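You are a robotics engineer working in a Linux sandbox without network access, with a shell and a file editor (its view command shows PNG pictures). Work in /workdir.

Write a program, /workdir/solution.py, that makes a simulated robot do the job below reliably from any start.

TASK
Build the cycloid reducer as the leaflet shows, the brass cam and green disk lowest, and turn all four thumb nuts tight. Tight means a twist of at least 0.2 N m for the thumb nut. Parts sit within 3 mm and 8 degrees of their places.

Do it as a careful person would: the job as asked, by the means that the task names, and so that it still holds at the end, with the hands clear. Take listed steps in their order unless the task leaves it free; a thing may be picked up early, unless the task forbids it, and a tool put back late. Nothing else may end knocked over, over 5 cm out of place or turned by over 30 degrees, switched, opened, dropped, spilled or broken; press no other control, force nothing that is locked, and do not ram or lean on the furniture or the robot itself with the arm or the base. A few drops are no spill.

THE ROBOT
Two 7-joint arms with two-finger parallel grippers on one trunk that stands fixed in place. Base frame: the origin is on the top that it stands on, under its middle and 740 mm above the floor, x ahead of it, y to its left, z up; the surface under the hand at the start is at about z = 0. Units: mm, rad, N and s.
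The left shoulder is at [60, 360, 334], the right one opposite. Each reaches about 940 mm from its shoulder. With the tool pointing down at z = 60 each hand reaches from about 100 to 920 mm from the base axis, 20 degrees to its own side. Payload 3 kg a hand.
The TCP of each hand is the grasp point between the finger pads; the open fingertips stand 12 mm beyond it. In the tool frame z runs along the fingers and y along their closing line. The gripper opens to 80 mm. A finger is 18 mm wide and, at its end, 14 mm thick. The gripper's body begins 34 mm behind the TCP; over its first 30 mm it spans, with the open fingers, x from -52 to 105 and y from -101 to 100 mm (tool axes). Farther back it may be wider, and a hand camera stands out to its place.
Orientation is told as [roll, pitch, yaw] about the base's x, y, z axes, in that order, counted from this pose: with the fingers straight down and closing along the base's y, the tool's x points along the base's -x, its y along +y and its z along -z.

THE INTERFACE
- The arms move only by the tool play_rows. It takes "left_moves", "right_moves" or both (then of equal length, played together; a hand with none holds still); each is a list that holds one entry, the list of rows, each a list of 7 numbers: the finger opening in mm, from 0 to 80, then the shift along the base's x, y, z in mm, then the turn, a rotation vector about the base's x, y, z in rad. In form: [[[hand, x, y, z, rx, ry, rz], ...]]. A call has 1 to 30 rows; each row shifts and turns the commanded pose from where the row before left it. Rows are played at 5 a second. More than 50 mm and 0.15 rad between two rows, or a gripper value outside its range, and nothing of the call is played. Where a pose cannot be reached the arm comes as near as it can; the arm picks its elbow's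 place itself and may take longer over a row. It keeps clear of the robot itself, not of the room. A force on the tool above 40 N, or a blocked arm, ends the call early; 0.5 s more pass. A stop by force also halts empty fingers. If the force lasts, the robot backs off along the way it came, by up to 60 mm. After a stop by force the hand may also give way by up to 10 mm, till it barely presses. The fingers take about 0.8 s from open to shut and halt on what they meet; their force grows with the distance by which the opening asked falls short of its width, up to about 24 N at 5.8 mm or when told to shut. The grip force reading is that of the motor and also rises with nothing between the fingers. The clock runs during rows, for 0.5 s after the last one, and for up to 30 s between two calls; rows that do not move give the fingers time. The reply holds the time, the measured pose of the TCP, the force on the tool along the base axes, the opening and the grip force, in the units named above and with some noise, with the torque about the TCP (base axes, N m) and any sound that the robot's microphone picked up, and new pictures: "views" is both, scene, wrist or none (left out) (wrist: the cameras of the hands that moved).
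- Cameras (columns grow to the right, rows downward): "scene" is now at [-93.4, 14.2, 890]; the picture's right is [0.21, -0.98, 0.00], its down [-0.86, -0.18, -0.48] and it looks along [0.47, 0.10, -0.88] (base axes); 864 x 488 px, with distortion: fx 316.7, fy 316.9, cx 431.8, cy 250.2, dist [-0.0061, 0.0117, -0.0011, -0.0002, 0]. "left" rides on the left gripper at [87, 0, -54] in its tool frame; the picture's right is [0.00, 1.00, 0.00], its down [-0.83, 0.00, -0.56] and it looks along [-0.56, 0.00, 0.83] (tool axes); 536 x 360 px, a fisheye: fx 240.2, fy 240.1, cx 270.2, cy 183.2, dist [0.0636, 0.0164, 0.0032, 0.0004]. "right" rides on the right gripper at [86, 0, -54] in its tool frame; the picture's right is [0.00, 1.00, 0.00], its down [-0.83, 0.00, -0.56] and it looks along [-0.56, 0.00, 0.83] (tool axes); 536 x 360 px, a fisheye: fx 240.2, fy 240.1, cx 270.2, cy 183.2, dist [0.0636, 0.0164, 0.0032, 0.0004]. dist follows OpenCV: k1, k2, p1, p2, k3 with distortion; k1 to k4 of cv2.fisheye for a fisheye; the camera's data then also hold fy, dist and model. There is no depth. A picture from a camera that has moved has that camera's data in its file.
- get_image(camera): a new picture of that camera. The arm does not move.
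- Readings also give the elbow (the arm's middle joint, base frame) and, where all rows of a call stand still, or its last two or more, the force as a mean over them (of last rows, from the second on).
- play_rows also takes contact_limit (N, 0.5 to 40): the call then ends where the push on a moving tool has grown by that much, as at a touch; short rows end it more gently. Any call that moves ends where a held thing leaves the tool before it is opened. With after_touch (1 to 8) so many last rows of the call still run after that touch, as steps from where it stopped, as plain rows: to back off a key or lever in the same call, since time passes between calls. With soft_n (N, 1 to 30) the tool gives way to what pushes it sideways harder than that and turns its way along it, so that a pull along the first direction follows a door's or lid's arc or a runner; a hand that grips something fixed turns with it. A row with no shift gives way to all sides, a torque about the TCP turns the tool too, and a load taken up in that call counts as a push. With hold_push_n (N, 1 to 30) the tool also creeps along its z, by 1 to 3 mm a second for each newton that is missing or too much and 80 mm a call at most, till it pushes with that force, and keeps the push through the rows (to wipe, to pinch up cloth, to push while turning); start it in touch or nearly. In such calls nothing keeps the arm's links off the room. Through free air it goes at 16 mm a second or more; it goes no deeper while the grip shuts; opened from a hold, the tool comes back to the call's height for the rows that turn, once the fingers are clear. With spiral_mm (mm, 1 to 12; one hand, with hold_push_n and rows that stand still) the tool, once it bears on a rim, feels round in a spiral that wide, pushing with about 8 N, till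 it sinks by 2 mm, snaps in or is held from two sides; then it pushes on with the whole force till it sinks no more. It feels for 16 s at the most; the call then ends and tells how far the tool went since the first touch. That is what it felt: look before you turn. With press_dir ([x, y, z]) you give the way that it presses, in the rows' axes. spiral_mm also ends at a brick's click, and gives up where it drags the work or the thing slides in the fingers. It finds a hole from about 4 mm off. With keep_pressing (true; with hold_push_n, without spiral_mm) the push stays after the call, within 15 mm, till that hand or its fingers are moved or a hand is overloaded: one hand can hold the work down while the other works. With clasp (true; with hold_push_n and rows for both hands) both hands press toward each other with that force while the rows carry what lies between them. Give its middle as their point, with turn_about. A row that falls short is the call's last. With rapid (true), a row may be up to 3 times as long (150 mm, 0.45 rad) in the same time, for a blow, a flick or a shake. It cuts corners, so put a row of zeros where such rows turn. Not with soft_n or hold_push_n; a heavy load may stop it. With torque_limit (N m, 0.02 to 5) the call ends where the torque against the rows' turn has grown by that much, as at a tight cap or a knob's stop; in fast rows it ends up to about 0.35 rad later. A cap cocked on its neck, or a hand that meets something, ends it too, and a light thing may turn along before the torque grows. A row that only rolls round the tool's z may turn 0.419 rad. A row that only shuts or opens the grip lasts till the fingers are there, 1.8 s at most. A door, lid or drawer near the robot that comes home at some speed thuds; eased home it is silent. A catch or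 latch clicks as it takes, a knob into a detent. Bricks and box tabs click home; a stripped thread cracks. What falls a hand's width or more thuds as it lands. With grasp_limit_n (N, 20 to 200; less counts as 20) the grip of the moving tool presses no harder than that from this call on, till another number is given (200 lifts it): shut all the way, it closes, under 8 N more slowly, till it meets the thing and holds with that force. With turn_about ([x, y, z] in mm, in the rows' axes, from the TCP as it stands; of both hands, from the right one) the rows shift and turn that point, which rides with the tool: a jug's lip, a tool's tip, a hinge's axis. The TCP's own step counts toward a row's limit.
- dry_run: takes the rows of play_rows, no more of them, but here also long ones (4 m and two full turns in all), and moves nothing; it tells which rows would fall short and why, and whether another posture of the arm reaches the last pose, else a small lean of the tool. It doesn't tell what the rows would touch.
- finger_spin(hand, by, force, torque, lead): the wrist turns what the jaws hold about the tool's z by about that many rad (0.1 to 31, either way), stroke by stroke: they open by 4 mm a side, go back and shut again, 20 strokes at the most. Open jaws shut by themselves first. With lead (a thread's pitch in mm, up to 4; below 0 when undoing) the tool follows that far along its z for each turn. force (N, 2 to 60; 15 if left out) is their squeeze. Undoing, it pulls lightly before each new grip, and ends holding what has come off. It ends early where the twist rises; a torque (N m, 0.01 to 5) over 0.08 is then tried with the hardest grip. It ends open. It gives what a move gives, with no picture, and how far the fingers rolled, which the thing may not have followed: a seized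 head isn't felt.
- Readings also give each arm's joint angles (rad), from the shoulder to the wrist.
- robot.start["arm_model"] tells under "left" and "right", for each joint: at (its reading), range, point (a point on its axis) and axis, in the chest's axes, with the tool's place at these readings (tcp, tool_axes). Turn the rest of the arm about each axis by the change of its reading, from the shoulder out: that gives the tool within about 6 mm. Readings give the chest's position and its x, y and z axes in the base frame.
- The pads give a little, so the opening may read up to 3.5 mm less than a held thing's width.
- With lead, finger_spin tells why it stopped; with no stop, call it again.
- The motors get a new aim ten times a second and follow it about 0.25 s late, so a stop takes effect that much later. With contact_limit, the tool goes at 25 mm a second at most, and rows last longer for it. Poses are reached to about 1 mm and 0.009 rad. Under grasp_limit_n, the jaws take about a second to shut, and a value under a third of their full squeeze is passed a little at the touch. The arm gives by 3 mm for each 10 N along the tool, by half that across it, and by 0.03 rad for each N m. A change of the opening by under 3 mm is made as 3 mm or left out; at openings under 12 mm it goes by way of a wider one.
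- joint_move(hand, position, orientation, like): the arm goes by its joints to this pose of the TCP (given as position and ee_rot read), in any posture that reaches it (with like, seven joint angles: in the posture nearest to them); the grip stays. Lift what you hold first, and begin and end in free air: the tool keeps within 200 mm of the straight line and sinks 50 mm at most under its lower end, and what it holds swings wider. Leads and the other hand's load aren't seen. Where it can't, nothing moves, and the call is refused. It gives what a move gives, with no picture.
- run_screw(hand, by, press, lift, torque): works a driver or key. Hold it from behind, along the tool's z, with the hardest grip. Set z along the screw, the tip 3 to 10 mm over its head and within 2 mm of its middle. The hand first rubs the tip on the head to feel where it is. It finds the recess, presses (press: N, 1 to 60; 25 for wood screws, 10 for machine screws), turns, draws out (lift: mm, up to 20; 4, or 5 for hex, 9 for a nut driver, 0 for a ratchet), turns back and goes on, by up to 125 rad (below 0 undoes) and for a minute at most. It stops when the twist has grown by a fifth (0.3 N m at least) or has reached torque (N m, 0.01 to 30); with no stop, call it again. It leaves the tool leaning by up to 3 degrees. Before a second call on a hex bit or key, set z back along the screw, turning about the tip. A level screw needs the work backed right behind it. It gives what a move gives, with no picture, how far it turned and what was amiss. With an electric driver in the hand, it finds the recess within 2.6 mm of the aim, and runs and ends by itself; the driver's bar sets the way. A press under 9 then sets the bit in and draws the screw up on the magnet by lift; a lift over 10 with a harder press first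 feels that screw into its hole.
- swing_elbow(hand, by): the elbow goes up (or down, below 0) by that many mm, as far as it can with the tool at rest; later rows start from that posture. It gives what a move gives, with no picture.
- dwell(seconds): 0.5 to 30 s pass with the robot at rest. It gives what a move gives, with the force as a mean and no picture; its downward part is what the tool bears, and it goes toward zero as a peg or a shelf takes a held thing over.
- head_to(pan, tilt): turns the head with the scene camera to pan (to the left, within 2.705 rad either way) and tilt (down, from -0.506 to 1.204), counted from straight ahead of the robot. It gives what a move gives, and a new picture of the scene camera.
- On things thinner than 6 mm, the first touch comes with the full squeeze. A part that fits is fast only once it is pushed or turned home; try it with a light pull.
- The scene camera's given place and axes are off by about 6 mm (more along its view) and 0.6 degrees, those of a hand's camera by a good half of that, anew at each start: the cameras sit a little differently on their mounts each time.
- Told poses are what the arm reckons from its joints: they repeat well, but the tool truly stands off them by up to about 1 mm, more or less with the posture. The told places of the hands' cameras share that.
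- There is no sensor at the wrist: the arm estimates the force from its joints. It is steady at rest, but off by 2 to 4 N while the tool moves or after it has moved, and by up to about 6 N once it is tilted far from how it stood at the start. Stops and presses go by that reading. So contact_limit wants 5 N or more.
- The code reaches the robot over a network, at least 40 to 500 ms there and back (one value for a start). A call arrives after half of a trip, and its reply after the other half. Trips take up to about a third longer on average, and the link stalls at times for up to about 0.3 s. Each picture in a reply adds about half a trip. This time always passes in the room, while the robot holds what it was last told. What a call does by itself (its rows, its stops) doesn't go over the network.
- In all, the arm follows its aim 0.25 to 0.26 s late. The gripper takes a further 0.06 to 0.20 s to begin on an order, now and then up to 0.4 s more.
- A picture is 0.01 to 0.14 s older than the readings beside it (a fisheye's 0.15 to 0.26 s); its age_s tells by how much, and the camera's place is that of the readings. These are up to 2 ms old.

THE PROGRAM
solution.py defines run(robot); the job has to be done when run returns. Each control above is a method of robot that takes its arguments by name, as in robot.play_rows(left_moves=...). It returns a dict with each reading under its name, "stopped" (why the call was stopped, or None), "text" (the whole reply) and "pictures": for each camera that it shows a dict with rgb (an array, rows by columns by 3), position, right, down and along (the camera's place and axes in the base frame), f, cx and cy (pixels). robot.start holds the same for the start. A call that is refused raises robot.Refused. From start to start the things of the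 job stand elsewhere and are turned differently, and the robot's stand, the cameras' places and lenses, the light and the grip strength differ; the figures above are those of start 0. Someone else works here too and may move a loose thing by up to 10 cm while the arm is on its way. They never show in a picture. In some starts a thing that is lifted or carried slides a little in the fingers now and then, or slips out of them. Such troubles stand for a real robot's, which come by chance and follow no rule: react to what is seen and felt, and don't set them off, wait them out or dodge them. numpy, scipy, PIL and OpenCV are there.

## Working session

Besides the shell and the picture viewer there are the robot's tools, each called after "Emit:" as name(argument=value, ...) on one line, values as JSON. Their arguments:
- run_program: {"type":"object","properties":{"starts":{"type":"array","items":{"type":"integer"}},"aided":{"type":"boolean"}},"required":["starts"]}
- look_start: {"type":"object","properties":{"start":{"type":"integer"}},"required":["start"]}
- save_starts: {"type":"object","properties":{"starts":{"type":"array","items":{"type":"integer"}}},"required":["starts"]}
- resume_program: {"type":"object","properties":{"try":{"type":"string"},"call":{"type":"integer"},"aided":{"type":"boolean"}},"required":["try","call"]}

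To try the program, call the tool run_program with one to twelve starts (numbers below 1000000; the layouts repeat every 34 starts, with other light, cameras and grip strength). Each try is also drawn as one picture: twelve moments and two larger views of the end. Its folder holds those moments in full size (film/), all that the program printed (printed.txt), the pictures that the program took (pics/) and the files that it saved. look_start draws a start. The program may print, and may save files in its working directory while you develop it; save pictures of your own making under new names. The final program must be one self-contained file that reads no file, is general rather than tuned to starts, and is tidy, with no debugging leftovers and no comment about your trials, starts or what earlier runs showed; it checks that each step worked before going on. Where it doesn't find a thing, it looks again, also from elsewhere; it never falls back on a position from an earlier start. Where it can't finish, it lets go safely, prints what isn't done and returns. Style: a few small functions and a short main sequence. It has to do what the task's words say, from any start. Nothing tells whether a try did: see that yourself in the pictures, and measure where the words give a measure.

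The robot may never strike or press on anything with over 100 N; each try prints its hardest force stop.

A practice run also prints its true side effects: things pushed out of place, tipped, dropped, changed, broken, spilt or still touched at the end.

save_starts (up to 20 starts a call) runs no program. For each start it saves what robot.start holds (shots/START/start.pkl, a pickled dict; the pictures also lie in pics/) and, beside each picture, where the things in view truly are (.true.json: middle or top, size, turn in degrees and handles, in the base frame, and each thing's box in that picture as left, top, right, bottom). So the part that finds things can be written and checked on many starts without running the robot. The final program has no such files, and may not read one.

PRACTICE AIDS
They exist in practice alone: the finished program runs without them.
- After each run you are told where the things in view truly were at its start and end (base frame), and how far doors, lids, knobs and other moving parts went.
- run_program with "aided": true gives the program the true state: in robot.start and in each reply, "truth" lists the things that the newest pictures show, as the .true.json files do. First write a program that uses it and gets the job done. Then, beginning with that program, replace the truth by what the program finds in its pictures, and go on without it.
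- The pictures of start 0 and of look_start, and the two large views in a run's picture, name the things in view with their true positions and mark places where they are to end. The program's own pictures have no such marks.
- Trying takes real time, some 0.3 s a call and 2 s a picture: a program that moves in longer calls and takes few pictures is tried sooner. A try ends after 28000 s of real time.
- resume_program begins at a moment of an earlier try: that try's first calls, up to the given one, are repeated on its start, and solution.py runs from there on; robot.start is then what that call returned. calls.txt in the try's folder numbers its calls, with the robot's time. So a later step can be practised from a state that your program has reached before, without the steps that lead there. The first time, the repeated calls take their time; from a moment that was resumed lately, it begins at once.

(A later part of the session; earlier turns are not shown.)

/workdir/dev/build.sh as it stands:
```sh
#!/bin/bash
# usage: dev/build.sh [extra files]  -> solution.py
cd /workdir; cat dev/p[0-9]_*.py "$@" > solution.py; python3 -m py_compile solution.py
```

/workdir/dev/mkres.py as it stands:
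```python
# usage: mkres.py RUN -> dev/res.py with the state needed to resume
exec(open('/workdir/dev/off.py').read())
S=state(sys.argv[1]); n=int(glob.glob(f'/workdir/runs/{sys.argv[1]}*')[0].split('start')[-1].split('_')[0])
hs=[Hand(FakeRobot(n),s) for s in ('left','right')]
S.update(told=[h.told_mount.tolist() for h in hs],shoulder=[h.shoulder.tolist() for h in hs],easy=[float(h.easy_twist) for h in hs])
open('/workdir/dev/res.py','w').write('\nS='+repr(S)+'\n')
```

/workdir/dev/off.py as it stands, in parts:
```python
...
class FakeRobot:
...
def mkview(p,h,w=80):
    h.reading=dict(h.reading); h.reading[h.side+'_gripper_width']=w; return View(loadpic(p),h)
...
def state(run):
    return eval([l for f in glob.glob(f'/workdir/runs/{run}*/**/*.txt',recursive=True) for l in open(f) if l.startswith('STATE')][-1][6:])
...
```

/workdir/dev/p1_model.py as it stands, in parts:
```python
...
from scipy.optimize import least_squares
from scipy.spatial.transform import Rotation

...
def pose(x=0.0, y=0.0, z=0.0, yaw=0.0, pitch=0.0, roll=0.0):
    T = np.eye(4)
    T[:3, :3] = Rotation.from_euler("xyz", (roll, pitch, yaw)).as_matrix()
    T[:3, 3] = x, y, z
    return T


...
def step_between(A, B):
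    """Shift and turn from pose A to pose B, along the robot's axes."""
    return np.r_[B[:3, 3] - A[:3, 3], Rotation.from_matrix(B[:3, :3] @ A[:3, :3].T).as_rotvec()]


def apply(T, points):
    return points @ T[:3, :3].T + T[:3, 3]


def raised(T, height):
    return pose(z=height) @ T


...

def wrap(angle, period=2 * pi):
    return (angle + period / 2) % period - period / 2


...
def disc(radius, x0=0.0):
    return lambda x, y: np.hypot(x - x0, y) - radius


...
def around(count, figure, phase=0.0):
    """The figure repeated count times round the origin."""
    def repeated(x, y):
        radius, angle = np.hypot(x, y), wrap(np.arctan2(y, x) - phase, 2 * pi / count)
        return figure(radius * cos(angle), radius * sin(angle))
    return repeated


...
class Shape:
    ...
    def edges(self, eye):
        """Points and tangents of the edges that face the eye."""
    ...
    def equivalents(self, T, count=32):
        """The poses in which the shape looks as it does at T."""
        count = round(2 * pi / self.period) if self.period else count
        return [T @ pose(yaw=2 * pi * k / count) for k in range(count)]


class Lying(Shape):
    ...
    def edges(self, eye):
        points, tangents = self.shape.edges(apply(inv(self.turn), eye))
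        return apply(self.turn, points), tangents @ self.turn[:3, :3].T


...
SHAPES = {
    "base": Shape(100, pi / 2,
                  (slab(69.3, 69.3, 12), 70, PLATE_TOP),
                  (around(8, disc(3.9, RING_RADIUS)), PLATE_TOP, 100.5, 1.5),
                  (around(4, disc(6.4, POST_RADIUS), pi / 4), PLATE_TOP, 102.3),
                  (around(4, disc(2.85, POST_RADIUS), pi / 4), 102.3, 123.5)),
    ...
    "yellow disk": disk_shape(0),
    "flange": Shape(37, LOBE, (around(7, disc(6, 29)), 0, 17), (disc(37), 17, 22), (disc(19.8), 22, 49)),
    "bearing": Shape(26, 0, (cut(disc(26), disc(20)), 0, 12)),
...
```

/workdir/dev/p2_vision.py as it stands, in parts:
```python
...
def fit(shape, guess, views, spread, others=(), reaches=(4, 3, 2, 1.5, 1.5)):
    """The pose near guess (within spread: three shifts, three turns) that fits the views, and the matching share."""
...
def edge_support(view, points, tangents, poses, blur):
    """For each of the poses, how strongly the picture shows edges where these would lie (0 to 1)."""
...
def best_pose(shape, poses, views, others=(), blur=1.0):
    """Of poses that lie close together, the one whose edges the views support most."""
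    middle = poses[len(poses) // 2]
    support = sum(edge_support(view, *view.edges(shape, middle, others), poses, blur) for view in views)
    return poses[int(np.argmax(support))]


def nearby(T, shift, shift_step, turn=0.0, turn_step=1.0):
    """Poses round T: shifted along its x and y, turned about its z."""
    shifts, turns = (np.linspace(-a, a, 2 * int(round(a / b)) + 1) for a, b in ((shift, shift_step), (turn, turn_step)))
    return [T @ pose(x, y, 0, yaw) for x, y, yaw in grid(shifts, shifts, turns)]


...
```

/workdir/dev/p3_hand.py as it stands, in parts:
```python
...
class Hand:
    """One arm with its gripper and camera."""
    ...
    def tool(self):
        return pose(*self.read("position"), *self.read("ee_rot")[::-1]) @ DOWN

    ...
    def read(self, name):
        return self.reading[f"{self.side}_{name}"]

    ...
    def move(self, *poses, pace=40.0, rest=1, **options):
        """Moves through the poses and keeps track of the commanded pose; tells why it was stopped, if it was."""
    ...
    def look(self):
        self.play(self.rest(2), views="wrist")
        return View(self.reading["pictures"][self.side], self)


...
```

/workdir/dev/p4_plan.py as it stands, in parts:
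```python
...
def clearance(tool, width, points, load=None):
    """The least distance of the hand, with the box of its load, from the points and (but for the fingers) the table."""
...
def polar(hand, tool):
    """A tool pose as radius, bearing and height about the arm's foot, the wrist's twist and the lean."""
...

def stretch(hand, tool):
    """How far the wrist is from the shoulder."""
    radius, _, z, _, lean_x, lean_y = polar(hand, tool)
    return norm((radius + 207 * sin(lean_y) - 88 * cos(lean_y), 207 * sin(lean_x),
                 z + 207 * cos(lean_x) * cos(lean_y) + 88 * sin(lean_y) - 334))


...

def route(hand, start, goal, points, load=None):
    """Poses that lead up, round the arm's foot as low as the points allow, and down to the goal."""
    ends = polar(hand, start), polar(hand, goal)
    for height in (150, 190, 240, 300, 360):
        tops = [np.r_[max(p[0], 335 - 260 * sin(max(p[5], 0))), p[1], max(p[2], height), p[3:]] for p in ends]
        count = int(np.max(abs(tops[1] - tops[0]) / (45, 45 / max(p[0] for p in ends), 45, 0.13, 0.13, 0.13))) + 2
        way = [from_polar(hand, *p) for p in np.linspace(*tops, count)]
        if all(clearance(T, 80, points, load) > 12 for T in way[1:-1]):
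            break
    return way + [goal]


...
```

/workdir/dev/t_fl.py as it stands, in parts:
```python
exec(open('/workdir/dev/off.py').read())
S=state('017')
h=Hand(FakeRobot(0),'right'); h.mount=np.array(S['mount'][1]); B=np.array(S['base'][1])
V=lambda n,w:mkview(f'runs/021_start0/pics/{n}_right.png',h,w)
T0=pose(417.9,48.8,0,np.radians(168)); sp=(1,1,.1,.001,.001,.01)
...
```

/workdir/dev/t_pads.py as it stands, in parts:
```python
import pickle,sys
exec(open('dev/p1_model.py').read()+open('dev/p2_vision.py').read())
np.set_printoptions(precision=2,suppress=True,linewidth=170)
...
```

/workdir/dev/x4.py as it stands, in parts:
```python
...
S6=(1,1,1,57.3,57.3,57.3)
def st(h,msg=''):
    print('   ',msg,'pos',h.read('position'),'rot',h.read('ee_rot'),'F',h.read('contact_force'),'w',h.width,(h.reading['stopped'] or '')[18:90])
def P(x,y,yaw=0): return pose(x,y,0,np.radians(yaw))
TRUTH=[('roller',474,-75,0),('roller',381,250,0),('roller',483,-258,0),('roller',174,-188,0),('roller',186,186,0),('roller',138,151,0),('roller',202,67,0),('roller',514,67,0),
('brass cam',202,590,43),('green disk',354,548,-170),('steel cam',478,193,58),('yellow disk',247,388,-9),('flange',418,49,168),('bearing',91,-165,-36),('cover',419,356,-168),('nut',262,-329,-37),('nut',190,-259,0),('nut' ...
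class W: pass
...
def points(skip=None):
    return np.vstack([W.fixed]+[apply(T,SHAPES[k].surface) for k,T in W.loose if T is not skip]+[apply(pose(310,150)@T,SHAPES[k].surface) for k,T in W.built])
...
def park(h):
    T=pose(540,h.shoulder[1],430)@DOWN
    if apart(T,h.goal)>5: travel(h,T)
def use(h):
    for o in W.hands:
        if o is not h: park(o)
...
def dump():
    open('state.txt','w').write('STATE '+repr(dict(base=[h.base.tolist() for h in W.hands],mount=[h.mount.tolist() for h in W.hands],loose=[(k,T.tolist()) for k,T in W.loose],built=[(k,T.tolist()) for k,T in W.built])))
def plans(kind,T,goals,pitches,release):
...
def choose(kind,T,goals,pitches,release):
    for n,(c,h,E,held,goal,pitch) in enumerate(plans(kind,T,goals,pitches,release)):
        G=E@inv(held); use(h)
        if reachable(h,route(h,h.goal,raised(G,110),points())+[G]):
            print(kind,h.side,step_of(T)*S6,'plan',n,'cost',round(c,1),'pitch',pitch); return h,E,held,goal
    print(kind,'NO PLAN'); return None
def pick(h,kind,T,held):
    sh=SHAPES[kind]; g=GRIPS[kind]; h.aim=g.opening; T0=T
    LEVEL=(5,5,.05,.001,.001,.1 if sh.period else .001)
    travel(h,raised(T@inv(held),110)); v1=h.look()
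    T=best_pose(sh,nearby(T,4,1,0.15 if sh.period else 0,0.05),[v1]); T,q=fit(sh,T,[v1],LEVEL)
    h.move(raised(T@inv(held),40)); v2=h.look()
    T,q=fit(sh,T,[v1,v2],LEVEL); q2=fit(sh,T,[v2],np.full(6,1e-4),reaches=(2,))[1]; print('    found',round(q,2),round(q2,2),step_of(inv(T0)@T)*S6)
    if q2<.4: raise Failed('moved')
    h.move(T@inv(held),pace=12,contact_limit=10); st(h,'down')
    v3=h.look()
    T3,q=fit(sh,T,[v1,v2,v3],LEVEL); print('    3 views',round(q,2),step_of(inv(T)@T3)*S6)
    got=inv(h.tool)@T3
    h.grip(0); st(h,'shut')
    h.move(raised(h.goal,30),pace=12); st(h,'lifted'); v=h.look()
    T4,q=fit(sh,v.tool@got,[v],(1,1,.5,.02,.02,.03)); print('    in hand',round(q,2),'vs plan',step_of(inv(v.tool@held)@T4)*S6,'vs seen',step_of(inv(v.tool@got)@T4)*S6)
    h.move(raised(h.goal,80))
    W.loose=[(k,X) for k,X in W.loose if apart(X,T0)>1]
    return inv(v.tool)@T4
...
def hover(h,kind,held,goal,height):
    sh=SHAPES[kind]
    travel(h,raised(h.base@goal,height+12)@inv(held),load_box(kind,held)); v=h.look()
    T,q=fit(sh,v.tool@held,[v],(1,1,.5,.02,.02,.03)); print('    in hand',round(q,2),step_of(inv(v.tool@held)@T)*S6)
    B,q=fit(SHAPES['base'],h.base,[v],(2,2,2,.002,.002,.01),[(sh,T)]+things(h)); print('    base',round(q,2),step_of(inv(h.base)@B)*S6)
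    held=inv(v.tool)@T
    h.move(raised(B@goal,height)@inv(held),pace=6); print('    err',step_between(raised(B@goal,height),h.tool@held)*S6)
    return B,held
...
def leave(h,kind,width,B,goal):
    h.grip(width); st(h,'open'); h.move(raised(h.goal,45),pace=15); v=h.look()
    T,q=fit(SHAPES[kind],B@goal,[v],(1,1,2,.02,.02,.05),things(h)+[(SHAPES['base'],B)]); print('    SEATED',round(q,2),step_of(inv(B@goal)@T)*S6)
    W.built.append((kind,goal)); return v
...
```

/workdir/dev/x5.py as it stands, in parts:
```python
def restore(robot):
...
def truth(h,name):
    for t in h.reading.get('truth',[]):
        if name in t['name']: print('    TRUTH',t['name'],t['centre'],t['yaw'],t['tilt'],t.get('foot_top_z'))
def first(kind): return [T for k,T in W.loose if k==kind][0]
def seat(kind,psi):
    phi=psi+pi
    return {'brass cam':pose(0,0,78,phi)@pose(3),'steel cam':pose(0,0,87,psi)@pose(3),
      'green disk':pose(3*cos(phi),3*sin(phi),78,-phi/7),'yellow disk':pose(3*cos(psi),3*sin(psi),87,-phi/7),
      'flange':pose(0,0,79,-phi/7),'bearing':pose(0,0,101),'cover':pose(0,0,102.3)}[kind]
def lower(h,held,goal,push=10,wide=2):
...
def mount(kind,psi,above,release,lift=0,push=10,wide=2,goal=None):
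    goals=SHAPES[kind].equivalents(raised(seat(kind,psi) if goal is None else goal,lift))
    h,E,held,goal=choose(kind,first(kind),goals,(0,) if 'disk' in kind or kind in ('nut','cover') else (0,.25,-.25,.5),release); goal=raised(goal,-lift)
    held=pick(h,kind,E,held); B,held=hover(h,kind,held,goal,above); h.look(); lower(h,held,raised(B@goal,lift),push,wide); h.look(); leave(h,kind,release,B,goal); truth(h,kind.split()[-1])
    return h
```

View /workdir/pics/a.png

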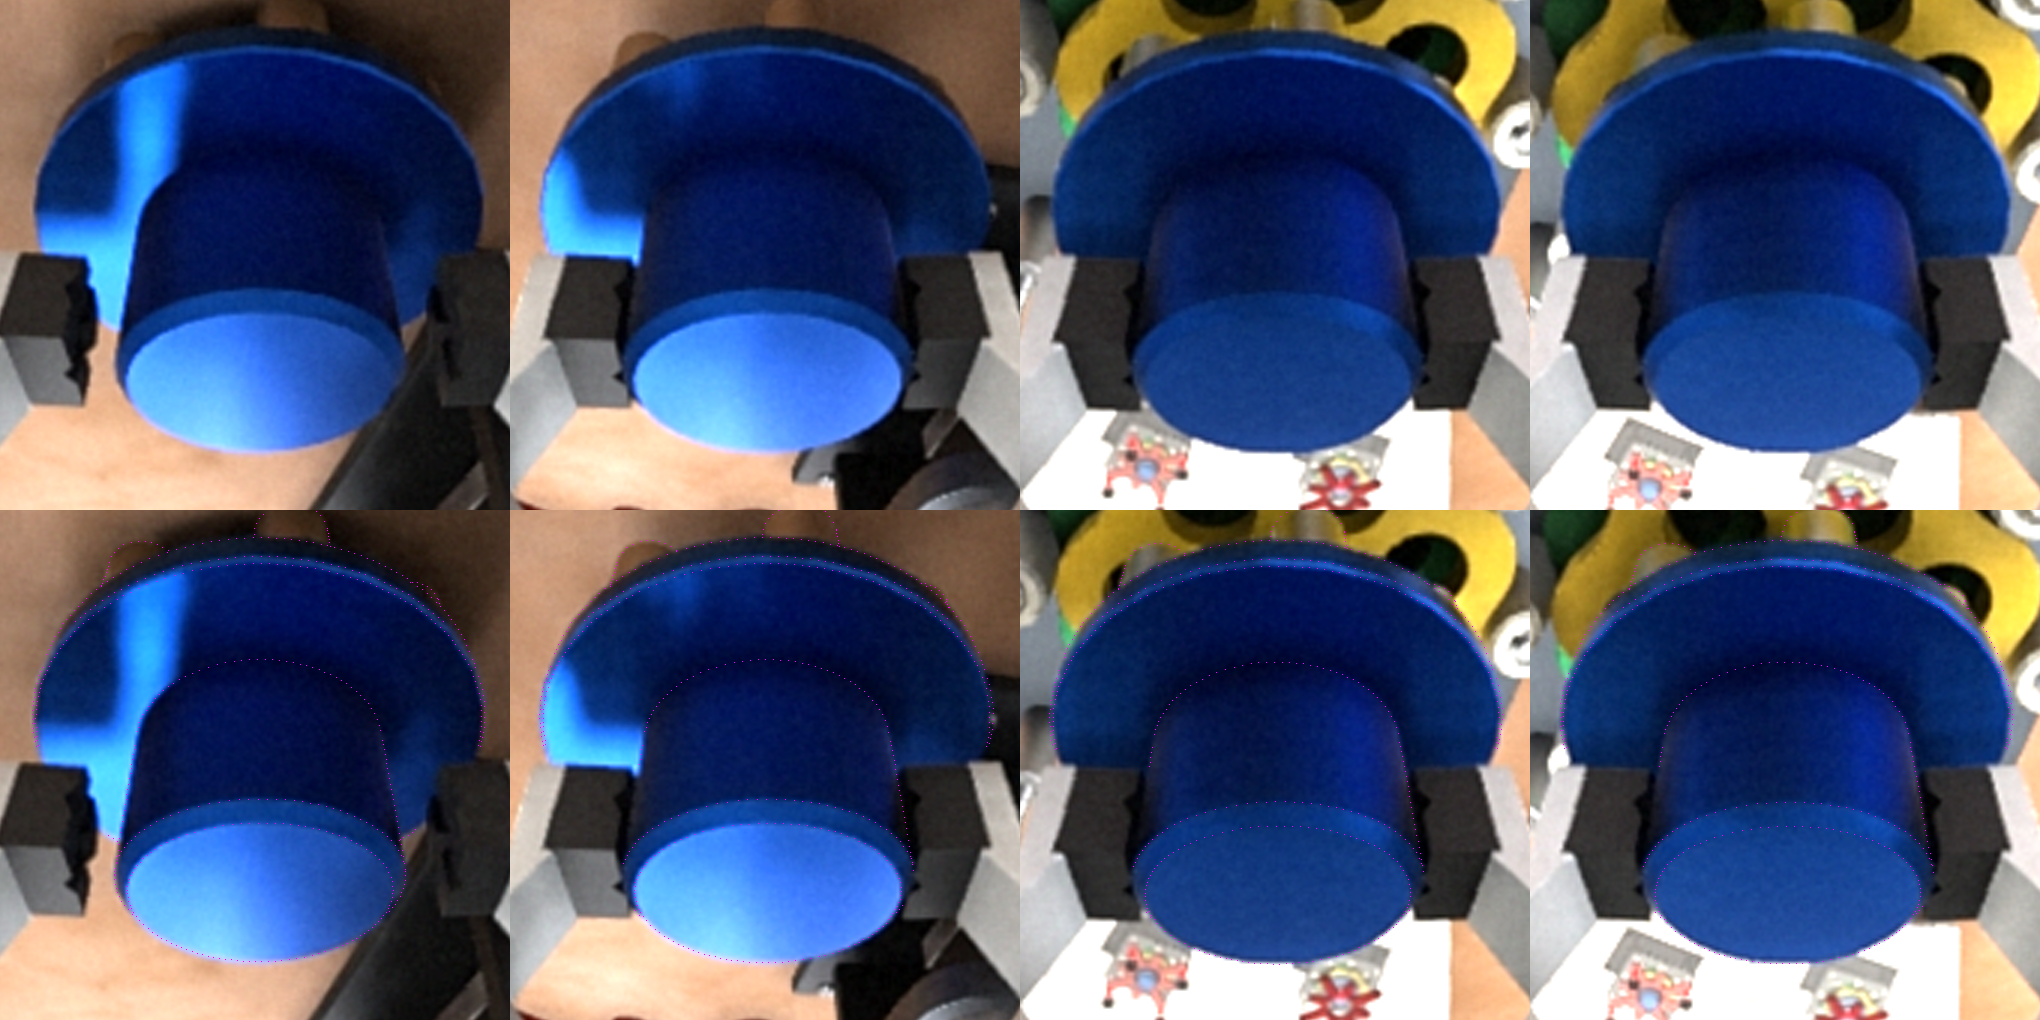

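```bash
cd /workdir; python3 - <<'E'
p='dev/p1_model.py'; s=open(p).read()
s=s.replace('''(around(7, disc(6, 29)), 0, 17), (disc(37), 17, 22), (disc(19.8), 22, 49)),''','''(around(7, disc(5.95, 29)), 0, 16.5, 0, 1.5), (disc(36.9), 16.5, 22, 0.7),
                    (disc(19.9), 22, 49.5, 2)),''')
open(p,'w').write(s)
E
cat > dev/t_fl2.py <<'E'
exec(open('/workdir/dev/off.py').read())
S=state('017'); sh=SHAPES['flange']
h=Hand(FakeRobot(0),'right'); h.mount=np.array(S['mount'][1]); B=np.array(S['base'][1])
V=lambda n,w:mkview(f'runs/021_start0/pics/{n}_right.png',h,w)
T0=pose(417.9,48.8,0,np.radians(168)); sp=(1,1,.1,.001,.001,.0001)
v0=V(312,52.7); held=inv(v0.tool)@T0
cases=[(V(310,52.7),T0,sp,()),(v0,T0,sp,())]+[(v,v.tool@held,(1,1,.5,.02,.02,.0001),()) for v in (V(315,39.8),V(318,39.8),V(320,39.8),V(323,39.8))]
ys=np.arange(-26,26,2.); tot=0
for v,T,sp,_ in cases:
    T=fit(sh,T,[v],sp)[0]; c=[]; t=time.time()
    for y in ys:
        Q=T@pose(yaw=np.radians(y)); P,tg=v.edges(sh,Q); m=P[:,2]<16
        c.append(edge_support(v,P[m],tg[m],[Q],.8)[0]*m.sum())
    print(np.round(c).astype(int),round(time.time()-t,2)); tot=tot+np.array(c)
print(np.round(tot).astype(int)); print(ys.astype(int))
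E
python3 dev/t_fl2.py
```

```text
[ 3  2  3  2  3  3  3  4  4  4  4  5  7  9  9  8  8  9 11 11 11 10  8  6  4  2] 0.42
[ 4  4  1  1  1  2  3  2  3  3  4  4 10 14 11  4  4  4  4  3  4  3  4  7  8  5] 0.42
[ 1 -1 -6 -5 -5 -4 -4 -3 -3 -3  0  5 13 21 21 14 10  5  2  0  0 -2 -1  2  4  2] 0.43
[-12 -11 -14 -16 -17 -13  -7  -4  -4  -3   3   7  15  20  21  15  13   9   5   3   2  -2  -4  -5  -5  -9] 0.42
[ -1  -2  -8 -11 -12 -14 -15 -13  -9  -7  -3   6  22  31  29  20  12   4   0  -3  -3  -5  -4  -2  -3  -2] 0.42
[  0   3   9   5  -2  -9 -10  -9  -7  -5  -1   6  22  33  31  19   9   1  -1  -2  -3  -2   0   1   3   1] 0.42
[ -6  -5 -15 -24 -31 -34 -29 -23 -16 -11   6  33  89 128 122  81  55  31  22  13  11   1   2   8  11   0]
[-26 -24 -22 -20 -18 -16 -14 -12 -10  -8  -6  -4  -2   0   2   4   6   8  10  12  14  16  18  20  22  24]
```

```bash
cd /workdir; grep -n dry runs/021_start0/calls.txt | tail -n 16 | tr '\n' ';'; python3 dev/mkres.py 021
cat > dev/x5m.py <<'E'
def run(robot):
    L,R=restore(robot); psi=pi/2
    W.built=W.built[:12]; W.loose=[(k,P(x,y,a)) for k,x,y,a in TRUTH[12:15]]+[('nut',P(262,-329)),('nut',P(190,-259)),('nut',P(69,47)),('nut',P(404,-70))]
    try:
        T=first('bearing')
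        for n,(c,h,E,held,goal,pitch) in enumerate(plans('bearing',T,SHAPES['bearing'].equivalents(seat('bearing',psi)),(0,.25,-.25,.5,-.5),62)[:12]):
            G=E@inv(held); use(h); poses=route(h,h.goal,raised(G,110),points())+[G]
            poses = [h.goal, *poses[::-1][::1 + len(poses) // 28][::-1]]
            rows = [[h.aim, *step_between(A, B).tolist()] for A, B in zip(poses, poses[1:])]
            print(n,h.side,round(c,1),polar(h,G),round(stretch(h,G)),len(rows),robot.dry_run(**{f"{h.side}_moves": [rows]})["text"][:700])
    finally: dump()
    print('end')
E
dev/build.sh dev/x4.py dev/res.py dev/x5.py dev/x5m.py
```

```text
116:116 240.6 s dry_run;134:134 273.0 s dry_run;152:152 305.2 s dry_run;176:176 352.5 s dry_run;197:197 387.1 s dry_run;221:221 440.0 s dry_run;242:242 476.0 s dry_run;262:262 511.6 s dry_run;285:285 553.1 s dry_run;286:286 553.2 s dry_run;287:287 553.2 s dry_run;288:288 553.4 s dry_run;289:289 553.4 s dry_run;290:290 553.5 s dry_run;291:291 553.6 s dry_run;315:315 601.3 s dry_run;
```

Emit:
resume_program(try="021_start0", call=261, aided=true)

```text
start 0: the program ran to its end; ended at 517 s after 13 calls; force stops 0; side effects: none; picture: runs/022_start0/film.png
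truly, at the start (base frame, mm): ring roller middle [474.0, -75.0, 11.0], turned -143.0 degrees; ring roller middle [381.0, 250.0, 11.0], turned 65.0 degrees; ring roller middle [483.0, -258.0, 11.0], turned 158.0 degrees; ring roller middle [174.0, -188.0, 11.0], turned 86.0 degrees; ring roller middle [186.0, 186.0, 11.0], turned -83.0 degrees; ring roller middle [138.0, 151.0, 11.0], turned 52.0 degrees; ring roller middle [202.0, 67.0, 11.0], turned -37.0 degrees; ring roller middle [514.0, 67.0, 11.0], turned 7.0 degrees; brass cam middle [202.0, 590.0, 5.0], turned 43.0 degrees; lobed disk middle [354.0, 548.0, 4.0], turned -170.0 degrees; steel cam middle [478.0, 193.0, 5.0], turned 58.0 degrees; lobed disk middle [247.0, 388.0, 4.0], turned -9.0 degrees; output flange middle [418.0, 49.0, 25.0], turned 168.0 degrees; ball bearing middle [91.0, -165.0, 6.0], turned -36.0 degrees; spider cover middle [419.0, 356.0, 4.0], turned -168.0 degrees; thumb nut middle [262.0, -329.0, 6.0], turned -37.0 degrees
truly, at the end (base frame, mm): ring roller middle [310.0, 94.0, 89.0], turned -123.0 degrees; ring roller middle [366.0, 150.0, 89.0], turned 2.0 degrees; ring roller middle [310.0, 206.0, 89.0], turned -170.0 degrees; ring roller middle [350.0, 110.0, 89.0], turned 164.0 degrees; ring roller middle [254.0, 150.0, 89.0], turned -97.0 degrees; ring roller middle [350.0, 190.0, 89.0], turned 68.0 degrees; ring roller middle [270.0, 110.0, 89.0], turned -61.0 degrees; ring roller middle [270.0, 190.0, 89.0], turned -41.0 degrees; lobed disk middle [309.0, 145.0, 82.0], turned 66.0 degrees; steel cam middle [310.0, 153.0, 92.0], turned -93.0 degrees; lobed disk middle [309.0, 152.0, 91.0], turned -142.0 degrees; output flange middle [418.0, 49.0, 25.0], turned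 168.0 degrees; ball bearing middle [91.0, -165.0, 6.0], turned -36.0 degrees; spider cover middle [419.0, 356.0, 4.0], turned -168.0 degrees; thumb nut middle [262.0, -329.0, 6.0], turned -37.0 degrees; thumb nut middle [190.0, -259.0, 6.0], turned -10.0 degrees
.0 mm and 0.052 rad; no clear posture reaches the last pose from here; it does with the tool turned by [-0.192, -0.175, -0.07] rad about the base axes)
1 left 2.3 [526.41  -1.51  16.85  -0.29   0.22   0.12] 478 21 left hand would fall short: row 18, 19, 20, 21 (row 18: the arm would meet the other arm; short by 17.0 mm and 0.052 rad; no clear posture reaches the last pose from here; it does with the tool turned by [-0.209, -0.14, -0.07] rad about the base axes)
2 left 2.4 [526.22  -1.51  16.85  -0.49   0.24   0.07] 469 21 left hand would fall short: row 18, 19, 20, 21 (row 18: the arm would meet the other arm; short by 7.0 mm and 0.017 rad; no clear posture reaches the last pose from here; it does with the tool turned by [-0.244, -0.087, -0.07] rad about the base axes)
3 left 2.5 [526.02  -1.51  16.85  -0.69   0.25   0.02] 461 21 left hand would fall short: row 19, 20, 21 (row 19: the arm would meet the other arm; short by 41.0 mm and 0.157 rad; no clear posture reaches the last pose from here; it does with the tool turned by [-0.244, -0.035, -0.07] rad about the base axes)
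4 left 2.6 [525.81  -1.51  16.85  -0.88   0.25  -0.02] 452 21 left hand would fall short: row 21 (row 21: the arm would meet the robot's body; short by 104.0 mm and 0.0 rad; no clear posture reaches the last pose from here; it does with the tool turned by [-0.262, 0.017, -0.07] rad about the base axes)
5 left 2.7 [525.61  -1.51  16.85  -1.08   0.24  -0.07] 443 21 left hand would fall short: row 21 (row 21: the arm would meet the robot's body; short by 96.0 mm and 0.0 rad; no clear posture reaches the last pose from here; it does with the tool turned by [-0.244, 0.052, -0.07] rad about the base axes)
6 left 2.8 [525.42  -1.51  16.85  -1.27   0.22  -0.12] 435 21 every row is in reach
7 left 2.8 [526.85  -1.51  16.85   1.28  -0.12   0.22] 497 21 left hand would fall short: row 19, 20, 21 (row 19: the arm would meet the other arm; short by 22.0 mm and 0.035 rad; another posture of the arm reaches the last pose)
8 left 2.9 [525.24  -1.51  16.85  -1.47   0.19  -0.16] 428 21 every row is in reach
9 left 2.9 [526.73  -1.51  16.85   1.47  -0.16   0.19] 491 21 left hand would fall short: row 19, 20, 21 (row 19: the arm would meet the other arm; short by 10.0 mm and 0.017 rad; another posture of the arm reaches the last pose)
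10 left 3.0 [525.1   -1.51  16.85   0.1   -0.16  -0.19] 422 21 every row is in reach
11 left 3.0 [525.24  -1.51  16.85  -0.1   -0.19  -0.16] 428 21 every row is in reach
end
```

```bash
cd /workdir; cat runs/022_start0/printed.txt | cut -c1-600
```

```text
0 left 2.2 [526.59  -1.51  16.85  -0.1    0.19   0.16] 485 21 left hand would fall short: row 18, 19, 20, 21 (row 18: the arm would meet the other arm; short by 19.0 mm and 0.052 rad; no clear posture reaches the last pose from here; it does with the tool turned by [-0.192, -0.175, -0.07] rad about the base axes)
1 left 2.3 [526.41  -1.51  16.85  -0.29   0.22   0.12] 478 21 left hand would fall short: row 18, 19, 20, 21 (row 18: the arm would meet the other arm; short by 17.0 mm and 0.052 rad; no clear posture reaches the last pose from here; it does with the tool turned by [-0.209, -0.14, -0.07] rad about the base axes)
2 left 2.4 [526.22  -1.51  16.85  -0.49   0.24   0.07] 469 21 left hand would fall short: row 18, 19, 20, 21 (row 18: the arm would meet the other arm; short by 7.0 mm and 0.017 rad; no clear posture reaches the last pose from here; it does with the tool turned by [-0.244, -0.087, -0.07] rad about the base axes)
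3 left 2.5 [526.02  -1.51  16.85  -0.69   0.25   0.02] 461 21 left hand would fall short: row 19, 20, 21 (row 19: the arm would meet the other arm; short by 41.0 mm and 0.157 rad; no clear posture reaches the last pose from here; it does with the tool turned by [-0.244, -0.035, -0.07] rad about the base axes)
4 left 2.6 [525.81  -1.51  16.85  -0.88   0.25  -0.02] 452 21 left hand would fall short: row 21 (row 21: the arm would meet the robot's body; short by 104.0 mm and 0.0 rad; no clear posture reaches the last pose from here; it does with the tool turned by [-0.262, 0.017, -0.07] rad about the base axes)
5 left 2.7 [525.61  -1.51  16.85  -1.08   0.24  -0.07] 443 21 left hand would fall short: row 21 (row 21: the arm would meet the robot's body; short by 96.0 mm and 0.0 rad; no clear posture reaches the last pose from here; it does with the tool turned by [-0.244, 0.052, -0.07] rad about the base axes)
6 left 2.8 [525.42  -1.51  16.85  -1.27   0.22  -0.12] 435 21 every row is in reach
7 left 2.8 [526.85  -1.51  16.85   1.28  -0.12   0.22] 497 21 left hand would fall short: row 19, 20, 21 (row 19: the arm would meet the other arm; short by 22.0 mm and 0.035 rad; another posture of the arm reaches the last pose)
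8 left 2.9 [525.24  -1.51  16.85  -1.47   0.19  -0.16] 428 21 every row is in reach
9 left 2.9 [526.73  -1.51  16.85   1.47  -0.16   0.19] 491 21 left hand would fall short: row 19, 20, 21 (row 19: the arm would meet the other arm; short by 10.0 mm and 0.017 rad; another posture of the arm reaches the last pose)
10 left 3.0 [525.1   -1.51  16.85   0.1   -0.16  -0.19] 422 21 every row is in reach
11 left 3.0 [525.24  -1.51  16.85  -0.1   -0.19  -0.16] 428 21 every row is in reach
end
```

```bash
cd /workdir
python3 - <<'E'
p='dev/p4_plan.py'; s=open(p).read()
a=s.index("def stretch("); b=s.index("def route(")
s=s[:a]+'''def arm_line(hand, tool):
    """Points along the arm from the top of the hand to the elbow, and how far the wrist is from the shoulder."""
    shoulder, top = np.r_[hand.shoulder, 334], apply(tool, np.array([0, 0, -207]))
    inward = np.r_[hand.shoulder - top[:2], 0]
    wrist = top + 88 * unit(inward - (inward @ tool[:3, 2]) * tool[:3, 2])
    stretch, ahead = norm(wrist - shoulder), unit(wrist - shoulder)
    along = np.clip((327 ** 2 - 393 ** 2 + stretch ** 2) / (2 * stretch), -327, 327)
    elbow = shoulder + along * ahead + np.sqrt(327 ** 2 - along ** 2) * unit((0, 0, 1) - ahead[2] * ahead)
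    return np.vstack([top, np.linspace(wrist, elbow, 6)]), stretch


def strain(hand, tool, width, points):
    """How awkward a pose is for the hand: infinite where it has no room or the arm can't take it."""
    (arm, stretch), twist = arm_line(hand, tool), abs(polar(hand, tool)[3])
    if not 235 < stretch < 705 or twist > 2.6:
        return np.inf
    room = min(clearance(tool, width, points), cdist(arm, points[points[:, 2] > 50]).min() - 70)
    return max(0, 7 - room) + max(0, 300 - stretch, stretch - 620) / 20 + twist / 2 if room > 1.0 else np.inf


'''+s[b:]
open(p,'w').write(s)
p='dev/p1_model.py'; s=open(p).read()
s=s.replace("from scipy.spatial.transform","from scipy.spatial.distance import cdist\nfrom scipy.spatial.transform")
s=s.replace('''def wrap(angle''','''def unit(vector):
    return vector / norm(vector)


def wrap(angle''')
open(p,'w').write(s)
p='dev/x4.py'; s=open(p).read()
s=s.replace("T=best_pose(sh,nearby(T,4,1,0.15 if sh.period else 0,0.05),[v1])","T=best_pose(sh,nearby(T,4,1,0.15 if sh.period and kind!='flange' else 0,0.05),[v1])")
s=s.replace(".1 if sh.period else .001)",".1 if sh.period and kind!='flange' else .001)")
open(p,'w').write(s)
p='dev/x5.py'; s=open(p).read()
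s=s.replace("else (0,.25,-.25,.5),release)","else (0,.25,-.25,.5,.7),release)")
s+='''def nut(k,T):
    goals=[pose(yaw=pi/4+k*pi/2)@pose(80.6,0,110.3,j*pi/8) for j in range(16)]
    h,E,held,goal=choose('nut',T,goals,(0,),36)
    held=pick(h,'nut',E,held); B,held=hover(h,'nut',held,goal,17); h.look()
    h.move(raised(B@goal,6)@inv(held),pace=4,contact_limit=8); st(h,'lowered'); print('    short',step_between(B@goal,h.tool@held)*S6); h.look()
    for i in range(6):
        t=h.reading['t']
        h.reading=h.robot.finger_spin(hand=h.side,by=31,force=15,torque=0.3,lead=1.0); h.goal=h.tool; h.aim=h.width
        print('    spin',round(h.reading['t']-t,1),h.reading['text'].split('left_position')[0][:500],h.reading['text'].split('head pan')[-1][20:400],[k for k in h.reading if not k.startswith(('left','right'))]); st(h,'spun'); print('    short',step_between(B@goal,h.tool@held)*S6)
        h.look(); truth(h,'nut')
        if (h.tool@held)[2,3]<111.5: break
    leave(h,'nut',40,B,goal); truth(h,'nut')
    return h
'''
open(p,'w').write(s)
E
cat > dev/x5m.py <<'E'
def run(robot):
    L,R=restore(robot); psi=pi/2
    W.built=W.built[:12]; W.loose=[(k,P(x,y,a)) for k,x,y,a in TRUTH[12:15]]+[('nut',P(262,-329)),('nut',P(190,-259)),('nut',P(69,47)),('nut',P(404,-70))]
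    try:
        h=mount('flange',psi,24,52)
        h=mount('bearing',psi,31,62)
        h=mount('cover',psi,29,26)
        h=nut(0,P(404,-70))
        park(h)
    finally: dump()
    print('end')
E
dev/build.sh dev/x4.py dev/res.py dev/x5.py dev/x5m.py
```

```text
(no output)
```

Emit:
resume_program(try="021_start0", call=261, aided=true)

```text
start 0: the program crashed; ended at 641 s after 73 calls; force stops 0; side effects: none; picture: runs/023_start0/film.png
truly, at the start (base frame, mm): ring roller middle [474.0, -75.0, 11.0], turned -143.0 degrees; ring roller middle [381.0, 250.0, 11.0], turned 65.0 degrees; ring roller middle [483.0, -258.0, 11.0], turned 158.0 degrees; ring roller middle [174.0, -188.0, 11.0], turned 86.0 degrees; ring roller middle [186.0, 186.0, 11.0], turned -83.0 degrees; ring roller middle [138.0, 151.0, 11.0], turned 52.0 degrees; ring roller middle [202.0, 67.0, 11.0], turned -37.0 degrees; ring roller middle [514.0, 67.0, 11.0], turned 7.0 degrees; brass cam middle [202.0, 590.0, 5.0], turned 43.0 degrees; lobed disk middle [354.0, 548.0, 4.0], turned -170.0 degrees; steel cam middle [478.0, 193.0, 5.0], turned 58.0 degrees; lobed disk middle [247.0, 388.0, 4.0], turned -9.0 degrees; output flange middle [418.0, 49.0, 25.0], turned 168.0 degrees; ball bearing middle [91.0, -165.0, 6.0], turned -36.0 degrees; spider cover middle [419.0, 356.0, 4.0], turned -168.0 degrees; thumb nut middle [262.0, -329.0, 6.0], turned -37.0 degrees
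truly, at the end (base frame, mm): ring roller middle [310.0, 94.0, 89.0], turned -123.0 degrees; ring roller middle [366.0, 150.0, 89.0], turned 2.0 degrees; ring roller middle [254.0, 150.0, 89.0], turned -97.0 degrees; ring roller middle [350.0, 190.0, 89.0], turned 68.0 degrees; ring roller middle [270.0, 110.0, 89.0], turned -61.0 degrees; ring roller middle [270.0, 190.0, 89.0], turned -41.0 degrees; lobed disk middle [310.0, 146.0, 82.0], turned 66.0 degrees; lobed disk middle [309.0, 152.0, 91.0], turned -142.0 degrees; output flange middle [310.0, 149.0, 105.0], turned 64.0 degrees; ball bearing middle [310.0, 150.0, 108.0], turned -101.0 degrees; spider cover middle [310.0, 151.0, 107.0], turned -180.0 degrees; thumb nut middle [262.0, -329.0, 6.0], turned -37.0 degrees; thumb nut middle [190.0, -259.0, 6.0], turned -10.0 degrees; thumb nut middle [69.0, 47.0, 6.0], turned 92.0 degrees; thumb nut middle [390.0, -91.0, 6.0], turned -178.0 degrees; peg board middle [280.0, -100.0, 8.0], turned -90.0 degrees
  0.18]
    err [ 0.67 -0.12  0.2   0.11  0.2  -0.13]
    lowered pos [311.7, 147.4, 118.7] rot [0.002, -0.265, 2.55] F [-0.7, -0.3, 2.8] w 51.3 
    short [ 0.57 -0.22  1.    0.11  0.2  -0.25]
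    open pos [311.7, 147.3, 117.6] rot [0.003, -0.265, 2.55] F [0.6, -1.3, -0.3] w 62.2 
    SEATED 0.73 [ 1.78  0.34 -2.33  1.5   0.62  0.02]
    TRUTH ball bearing [311.0, 148.0, 108.0] -101.0 0 [102.0, 114.0]
cover left [ 419.    356.      0.     -0.     -0.   -168.01] plan 0 cost 3.5 pitch 0
    found 0.76 0.68 [ 1.01  0.14  0.03 -0.01  0.04 -0.23]
    down pos [429.9, 305.2, 12.9] rot [0.003, -0.005, -1.365] F [-0.2, -0.9, -0.1] w 26.2 
    3 views 0.69 [-0.39 -0.09  0.08  0.01  0.04  0.11]
    shut pos [429.8, 305.3, 12.8] rot [0.003, -0.005, -1.365] F [0.5, -0.5, -0.6] w 17.7 
    lifted pos [430.3, 305.3, 42.4] rot [0.004, -0.007, -1.365] F [-0.8, -0.9, -1.3] w 17.7 
    in hand 0.8 vs plan [-1.43 -0.24  1.62 -0.12  0.75  0.17] vs seen [-1.18 -0.15  0.64  0.06  0.38  0.08]
    in hand 0.81 [-0.06 -0.02  0.04  0.16 -0.02  0.08]
    base 0.85 [ 0.01 -0.3   0.34  0.06 -0.01  0.  ]
    err [ 0.29  0.73 -0.81 -0.14 -0.32  0.11]
    lowered pos [310.4, 97.0, 135.9] rot [0.002, -0.009, -1.571] F [-0.1, 2.7, -2.6] w 17.7 left hand): the force on the tool changed by as much as was asked; the c
    short [-0.35  0.99 21.06  0.15 -0.15  0.11]
    spiral pos [310.7, 98.5, 115.2] rot [0.007, -0.018, -1.569] F [-0.9, -1.5, 0.5] w 17.7 left hand): it sank and bears again, or is held from two sides; the comm
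    short [-0.09  2.38 -0.12 -0.36 -0.44  0.23] moved [  0.3   1.5 -20.7] 7.2 s
    open pos [310.6, 98.5, 115.2] rot [0.009, -0.018, -1.569] F [-0.2, 0.0, -0.1] w 25.8 
    SEATED 0.71 [-1.   -0.1   0.76  0.22  0.43  0.06]
    TRUTH spider cover [310.0, 151.0, 107.0] -180.0 0 [103.0, 111.0]
nut right [404. -70.   0.   0.   0.   0.] plan 0 cost 0.3 pitch 0
    found 0.09 0.04 [ 4.08 -1.81  0.   -0.    0.   -0.  ]
Traceback (most recent call last):
  File "solution.py", line 762, in run
    h=nut(0,P(404,-70))
  File "solution.py", line 745, in nut
    held=pick(h,'nut',E,held); B,held=hover(h,'nut',held,goal,17); h.look()
  File "solution.py", line 677, in pick
    if q2<.4: raise Failed('moved')
              ^^^^^^^^^^^^^^^^^^^^^
<run_path>.Failed: moved
```

```bash
cd /workdir; cat runs/023_start0/printed.txt | cut -c1-500 | head -n 75
```

```text
flange right [418.    49.     0.     0.     0.   168.01] plan 0 cost 1.0 pitch 0
    found 0.86 0.83 [ 0.05 -0.33 -0.01 -0.03  0.01  0.  ]
    down pos [418.3, 49.2, 43.4] rot [0.0, -0.002, 1.946] F [0.1, -0.1, 1.0] w 52.7 
    3 views 0.86 [ 0.1  -0.05  0.   -0.01  0.02  0.  ]
    shut pos [418.3, 49.1, 43.4] rot [0.0, -0.002, 1.946] F [0.7, 0.5, 1.2] w 39.1 
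    lifted pos [418.4, 48.9, 73.7] rot [0.0, -0.002, 1.946] F [-0.1, -0.5, -2.1] w 39.1 
    in hand 0.85 vs plan [-0.33 -0.26  0.18  0.25  0.07 -0.35] vs seen [-0.2  -0.05  0.09  0.37 -0.04  0.16]
    in hand 0.82 [ 0.01 -0.24 -0.33 -0.47  0.16  0.66]
    base 0.81 [-0.15 -0.2   0.28  0.01  0.02 -0.01]
    err [ 0.47  0.16 -0.03 -0.37 -0.26  0.3 ]
    lowered pos [310.8, 150.5, 123.6] rot [-0.005, -0.007, 0.131] F [-0.4, -0.6, 1.4] w 39.1 
    short [ 0.57  0.34  1.07 -0.27 -0.13  0.3 ]
    open pos [310.7, 150.1, 122.7] rot [-0.005, -0.007, 0.131] F [0.0, -0.7, 1.3] w 52.0 
    SEATED 0.78 [-0.14 -0.04  0.64 -0.46  0.55 -1.11]
    TRUTH output flange [311.0, 150.0, 105.0] 64.0 0 [80.0, 130.0]
bearing left [  91. -165.    0.    0.    0.  -36.] plan 2 cost 7.2 pitch -0.25
    found 0.59 0.54 [ 0.83  1.28 -0.04  0.01  0.02  0.  ]
    down pos [91.7, -166.1, 16.8] rot [0.003, -0.253, -2.595] F [-0.6, -1.1, -0.5] w 65.3 
    3 views 0.54 [-0.13  0.01 -0.06 -0.    0.02  0.  ]
    shut pos [91.8, -166.1, 16.9] rot [0.005, -0.253, -2.595] F [-0.6, -1.1, -0.4] w 51.3 
    lifted pos [91.3, -165.7, 47.3] rot [0.005, -0.253, -2.595] F [1.2, -1.2, -1.5] w 51.3 
    in hand 0.59 vs plan [ 0.6  -0.05  0.03 -0.04  0.67  0.16] vs seen [ 0.84 -0.02  0.18  0.12  0.46  0.02]
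    in hand 0.57 [ 0.08 -0.    0.01  0.   -0.14  0.02]
    base 0.68 [-1.24 -0.04  0.03  0.01  0.11  0.18]
    err [ 0.67 -0.12  0.2   0.11  0.2  -0.13]
    lowered pos [311.7, 147.4, 118.7] rot [0.002, -0.265, 2.55] F [-0.7, -0.3, 2.8] w 51.3 
    short [ 0.57 -0.22  1.    0.11  0.2  -0.25]
    open pos [311.7, 147.3, 117.6] rot [0.003, -0.265, 2.55] F [0.6, -1.3, -0.3] w 62.2 
    SEATED 0.73 [ 1.78  0.34 -2.33  1.5   0.62  0.02]
    TRUTH ball bearing [311.0, 148.0, 108.0] -101.0 0 [102.0, 114.0]
cover left [ 419.    356.      0.     -0.     -0.   -168.01] plan 0 cost 3.5 pitch 0
    found 0.76 0.68 [ 1.01  0.14  0.03 -0.01  0.04 -0.23]
    down pos [429.9, 305.2, 12.9] rot [0.003, -0.005, -1.365] F [-0.2, -0.9, -0.1] w 26.2 
    3 views 0.69 [-0.39 -0.09  0.08  0.01  0.04  0.11]
    shut pos [429.8, 305.3, 12.8] rot [0.003, -0.005, -1.365] F [0.5, -0.5, -0.6] w 17.7 
    lifted pos [430.3, 305.3, 42.4] rot [0.004, -0.007, -1.365] F [-0.8, -0.9, -1.3] w 17.7 
    in hand 0.8 vs plan [-1.43 -0.24  1.62 -0.12  0.75  0.17] vs seen [-1.18 -0.15  0.64  0.06  0.38  0.08]
    in hand 0.81 [-0.06 -0.02  0.04  0.16 -0.02  0.08]
    base 0.85 [ 0.01 -0.3   0.34  0.06 -0.01  0.  ]
    err [ 0.29  0.73 -0.81 -0.14 -0.32  0.11]
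    lowered pos [310.4, 97.0, 135.9] rot [0.002, -0.009, -1.571] F [-0.1, 2.7, -2.6] w 17.7 left hand): the force on the tool changed by as much as was asked; the c
    short [-0.35  0.99 21.06  0.15 -0.15  0.11]
    spiral pos [310.7, 98.5, 115.2] rot [0.007, -0.018, -1.569] F [-0.9, -1.5, 0.5] w 17.7 left hand): it sank and bears again, or is held from two sides; the comm
    short [-0.09  2.38 -0.12 -0.36 -0.44  0.23] moved [  0.3   1.5 -20.7] 7.2 s
    open pos [310.6, 98.5, 115.2] rot [0.009, -0.018, -1.569] F [-0.2, 0.0, -0.1] w 25.8 
    SEATED 0.71 [-1.   -0.1   0.76  0.22  0.43  0.06]
    TRUTH spider cover [310.0, 151.0, 107.0] -180.0 0 [103.0, 111.0]
nut right [404. -70.   0.   0.   0.   0.] plan 0 cost 0.3 pitch 0
    found 0.09 0.04 [ 4.08 -1.81  0.   -0.    0.   -0.  ]
Traceback (most recent call last):
  File "solution.py", line 762, in run
    h=nut(0,P(404,-70))
  File "solution.py", line 745, in nut
    held=pick(h,'nut',E,held); B,held=hover(h,'nut',held,goal,17); h.look()
  File "solution.py", line 677, in pick
    if q2<.4: raise Failed('moved')
              ^^^^^^^^^^^^^^^^^^^^^
<run_path>.Failed: moved
```

```bash
cd /workdir; tail -n 9 runs/023_start0/calls.txt | tr '\n' ';'; python3 dev/mkres.py 023
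python3 - <<'E'
p='dev/x5.py'; s=open(p).read()
s=s.replace("'flange':pose(0,0,79,-phi/7),'bearing':pose(0,0,101),'cover':pose(0,0,102.3)","'flange':pose(0,0,80,-phi/7),'bearing':pose(0,0,102),'cover':pose(0,0,102.8)").replace("pose(80.6,0,110.3,","pose(80.6,0,110.8,").replace("[2,3]<111.5","[2,3]<112")
open(p,'w').write(s)
E
cat > dev/x5m.py <<'E'
def run(robot):
    L,R=restore(robot); psi=pi/2
    W.loose=[('nut',P(262,-329)),('nut',P(190,-259)),('nut',P(69,47)),('nut',P(390,-91))]
    try:
        h=nut(0,W.loose[3][1])
        park(h)
    finally: dump()
    print('end')
E
dev/build.sh dev/x4.py dev/res.py dev/x5.py dev/x5m.py
```

```text
326 625.1 s play_rows;327 626.5 s play_rows;328 627.4 s play_rows;329 632.6 s play_rows;330 632.7 s dry_run;331 637.3 s play_rows;332 638.2 s play_rows;333 639.5 s play_rows;334 640.5 s play_rows;
```

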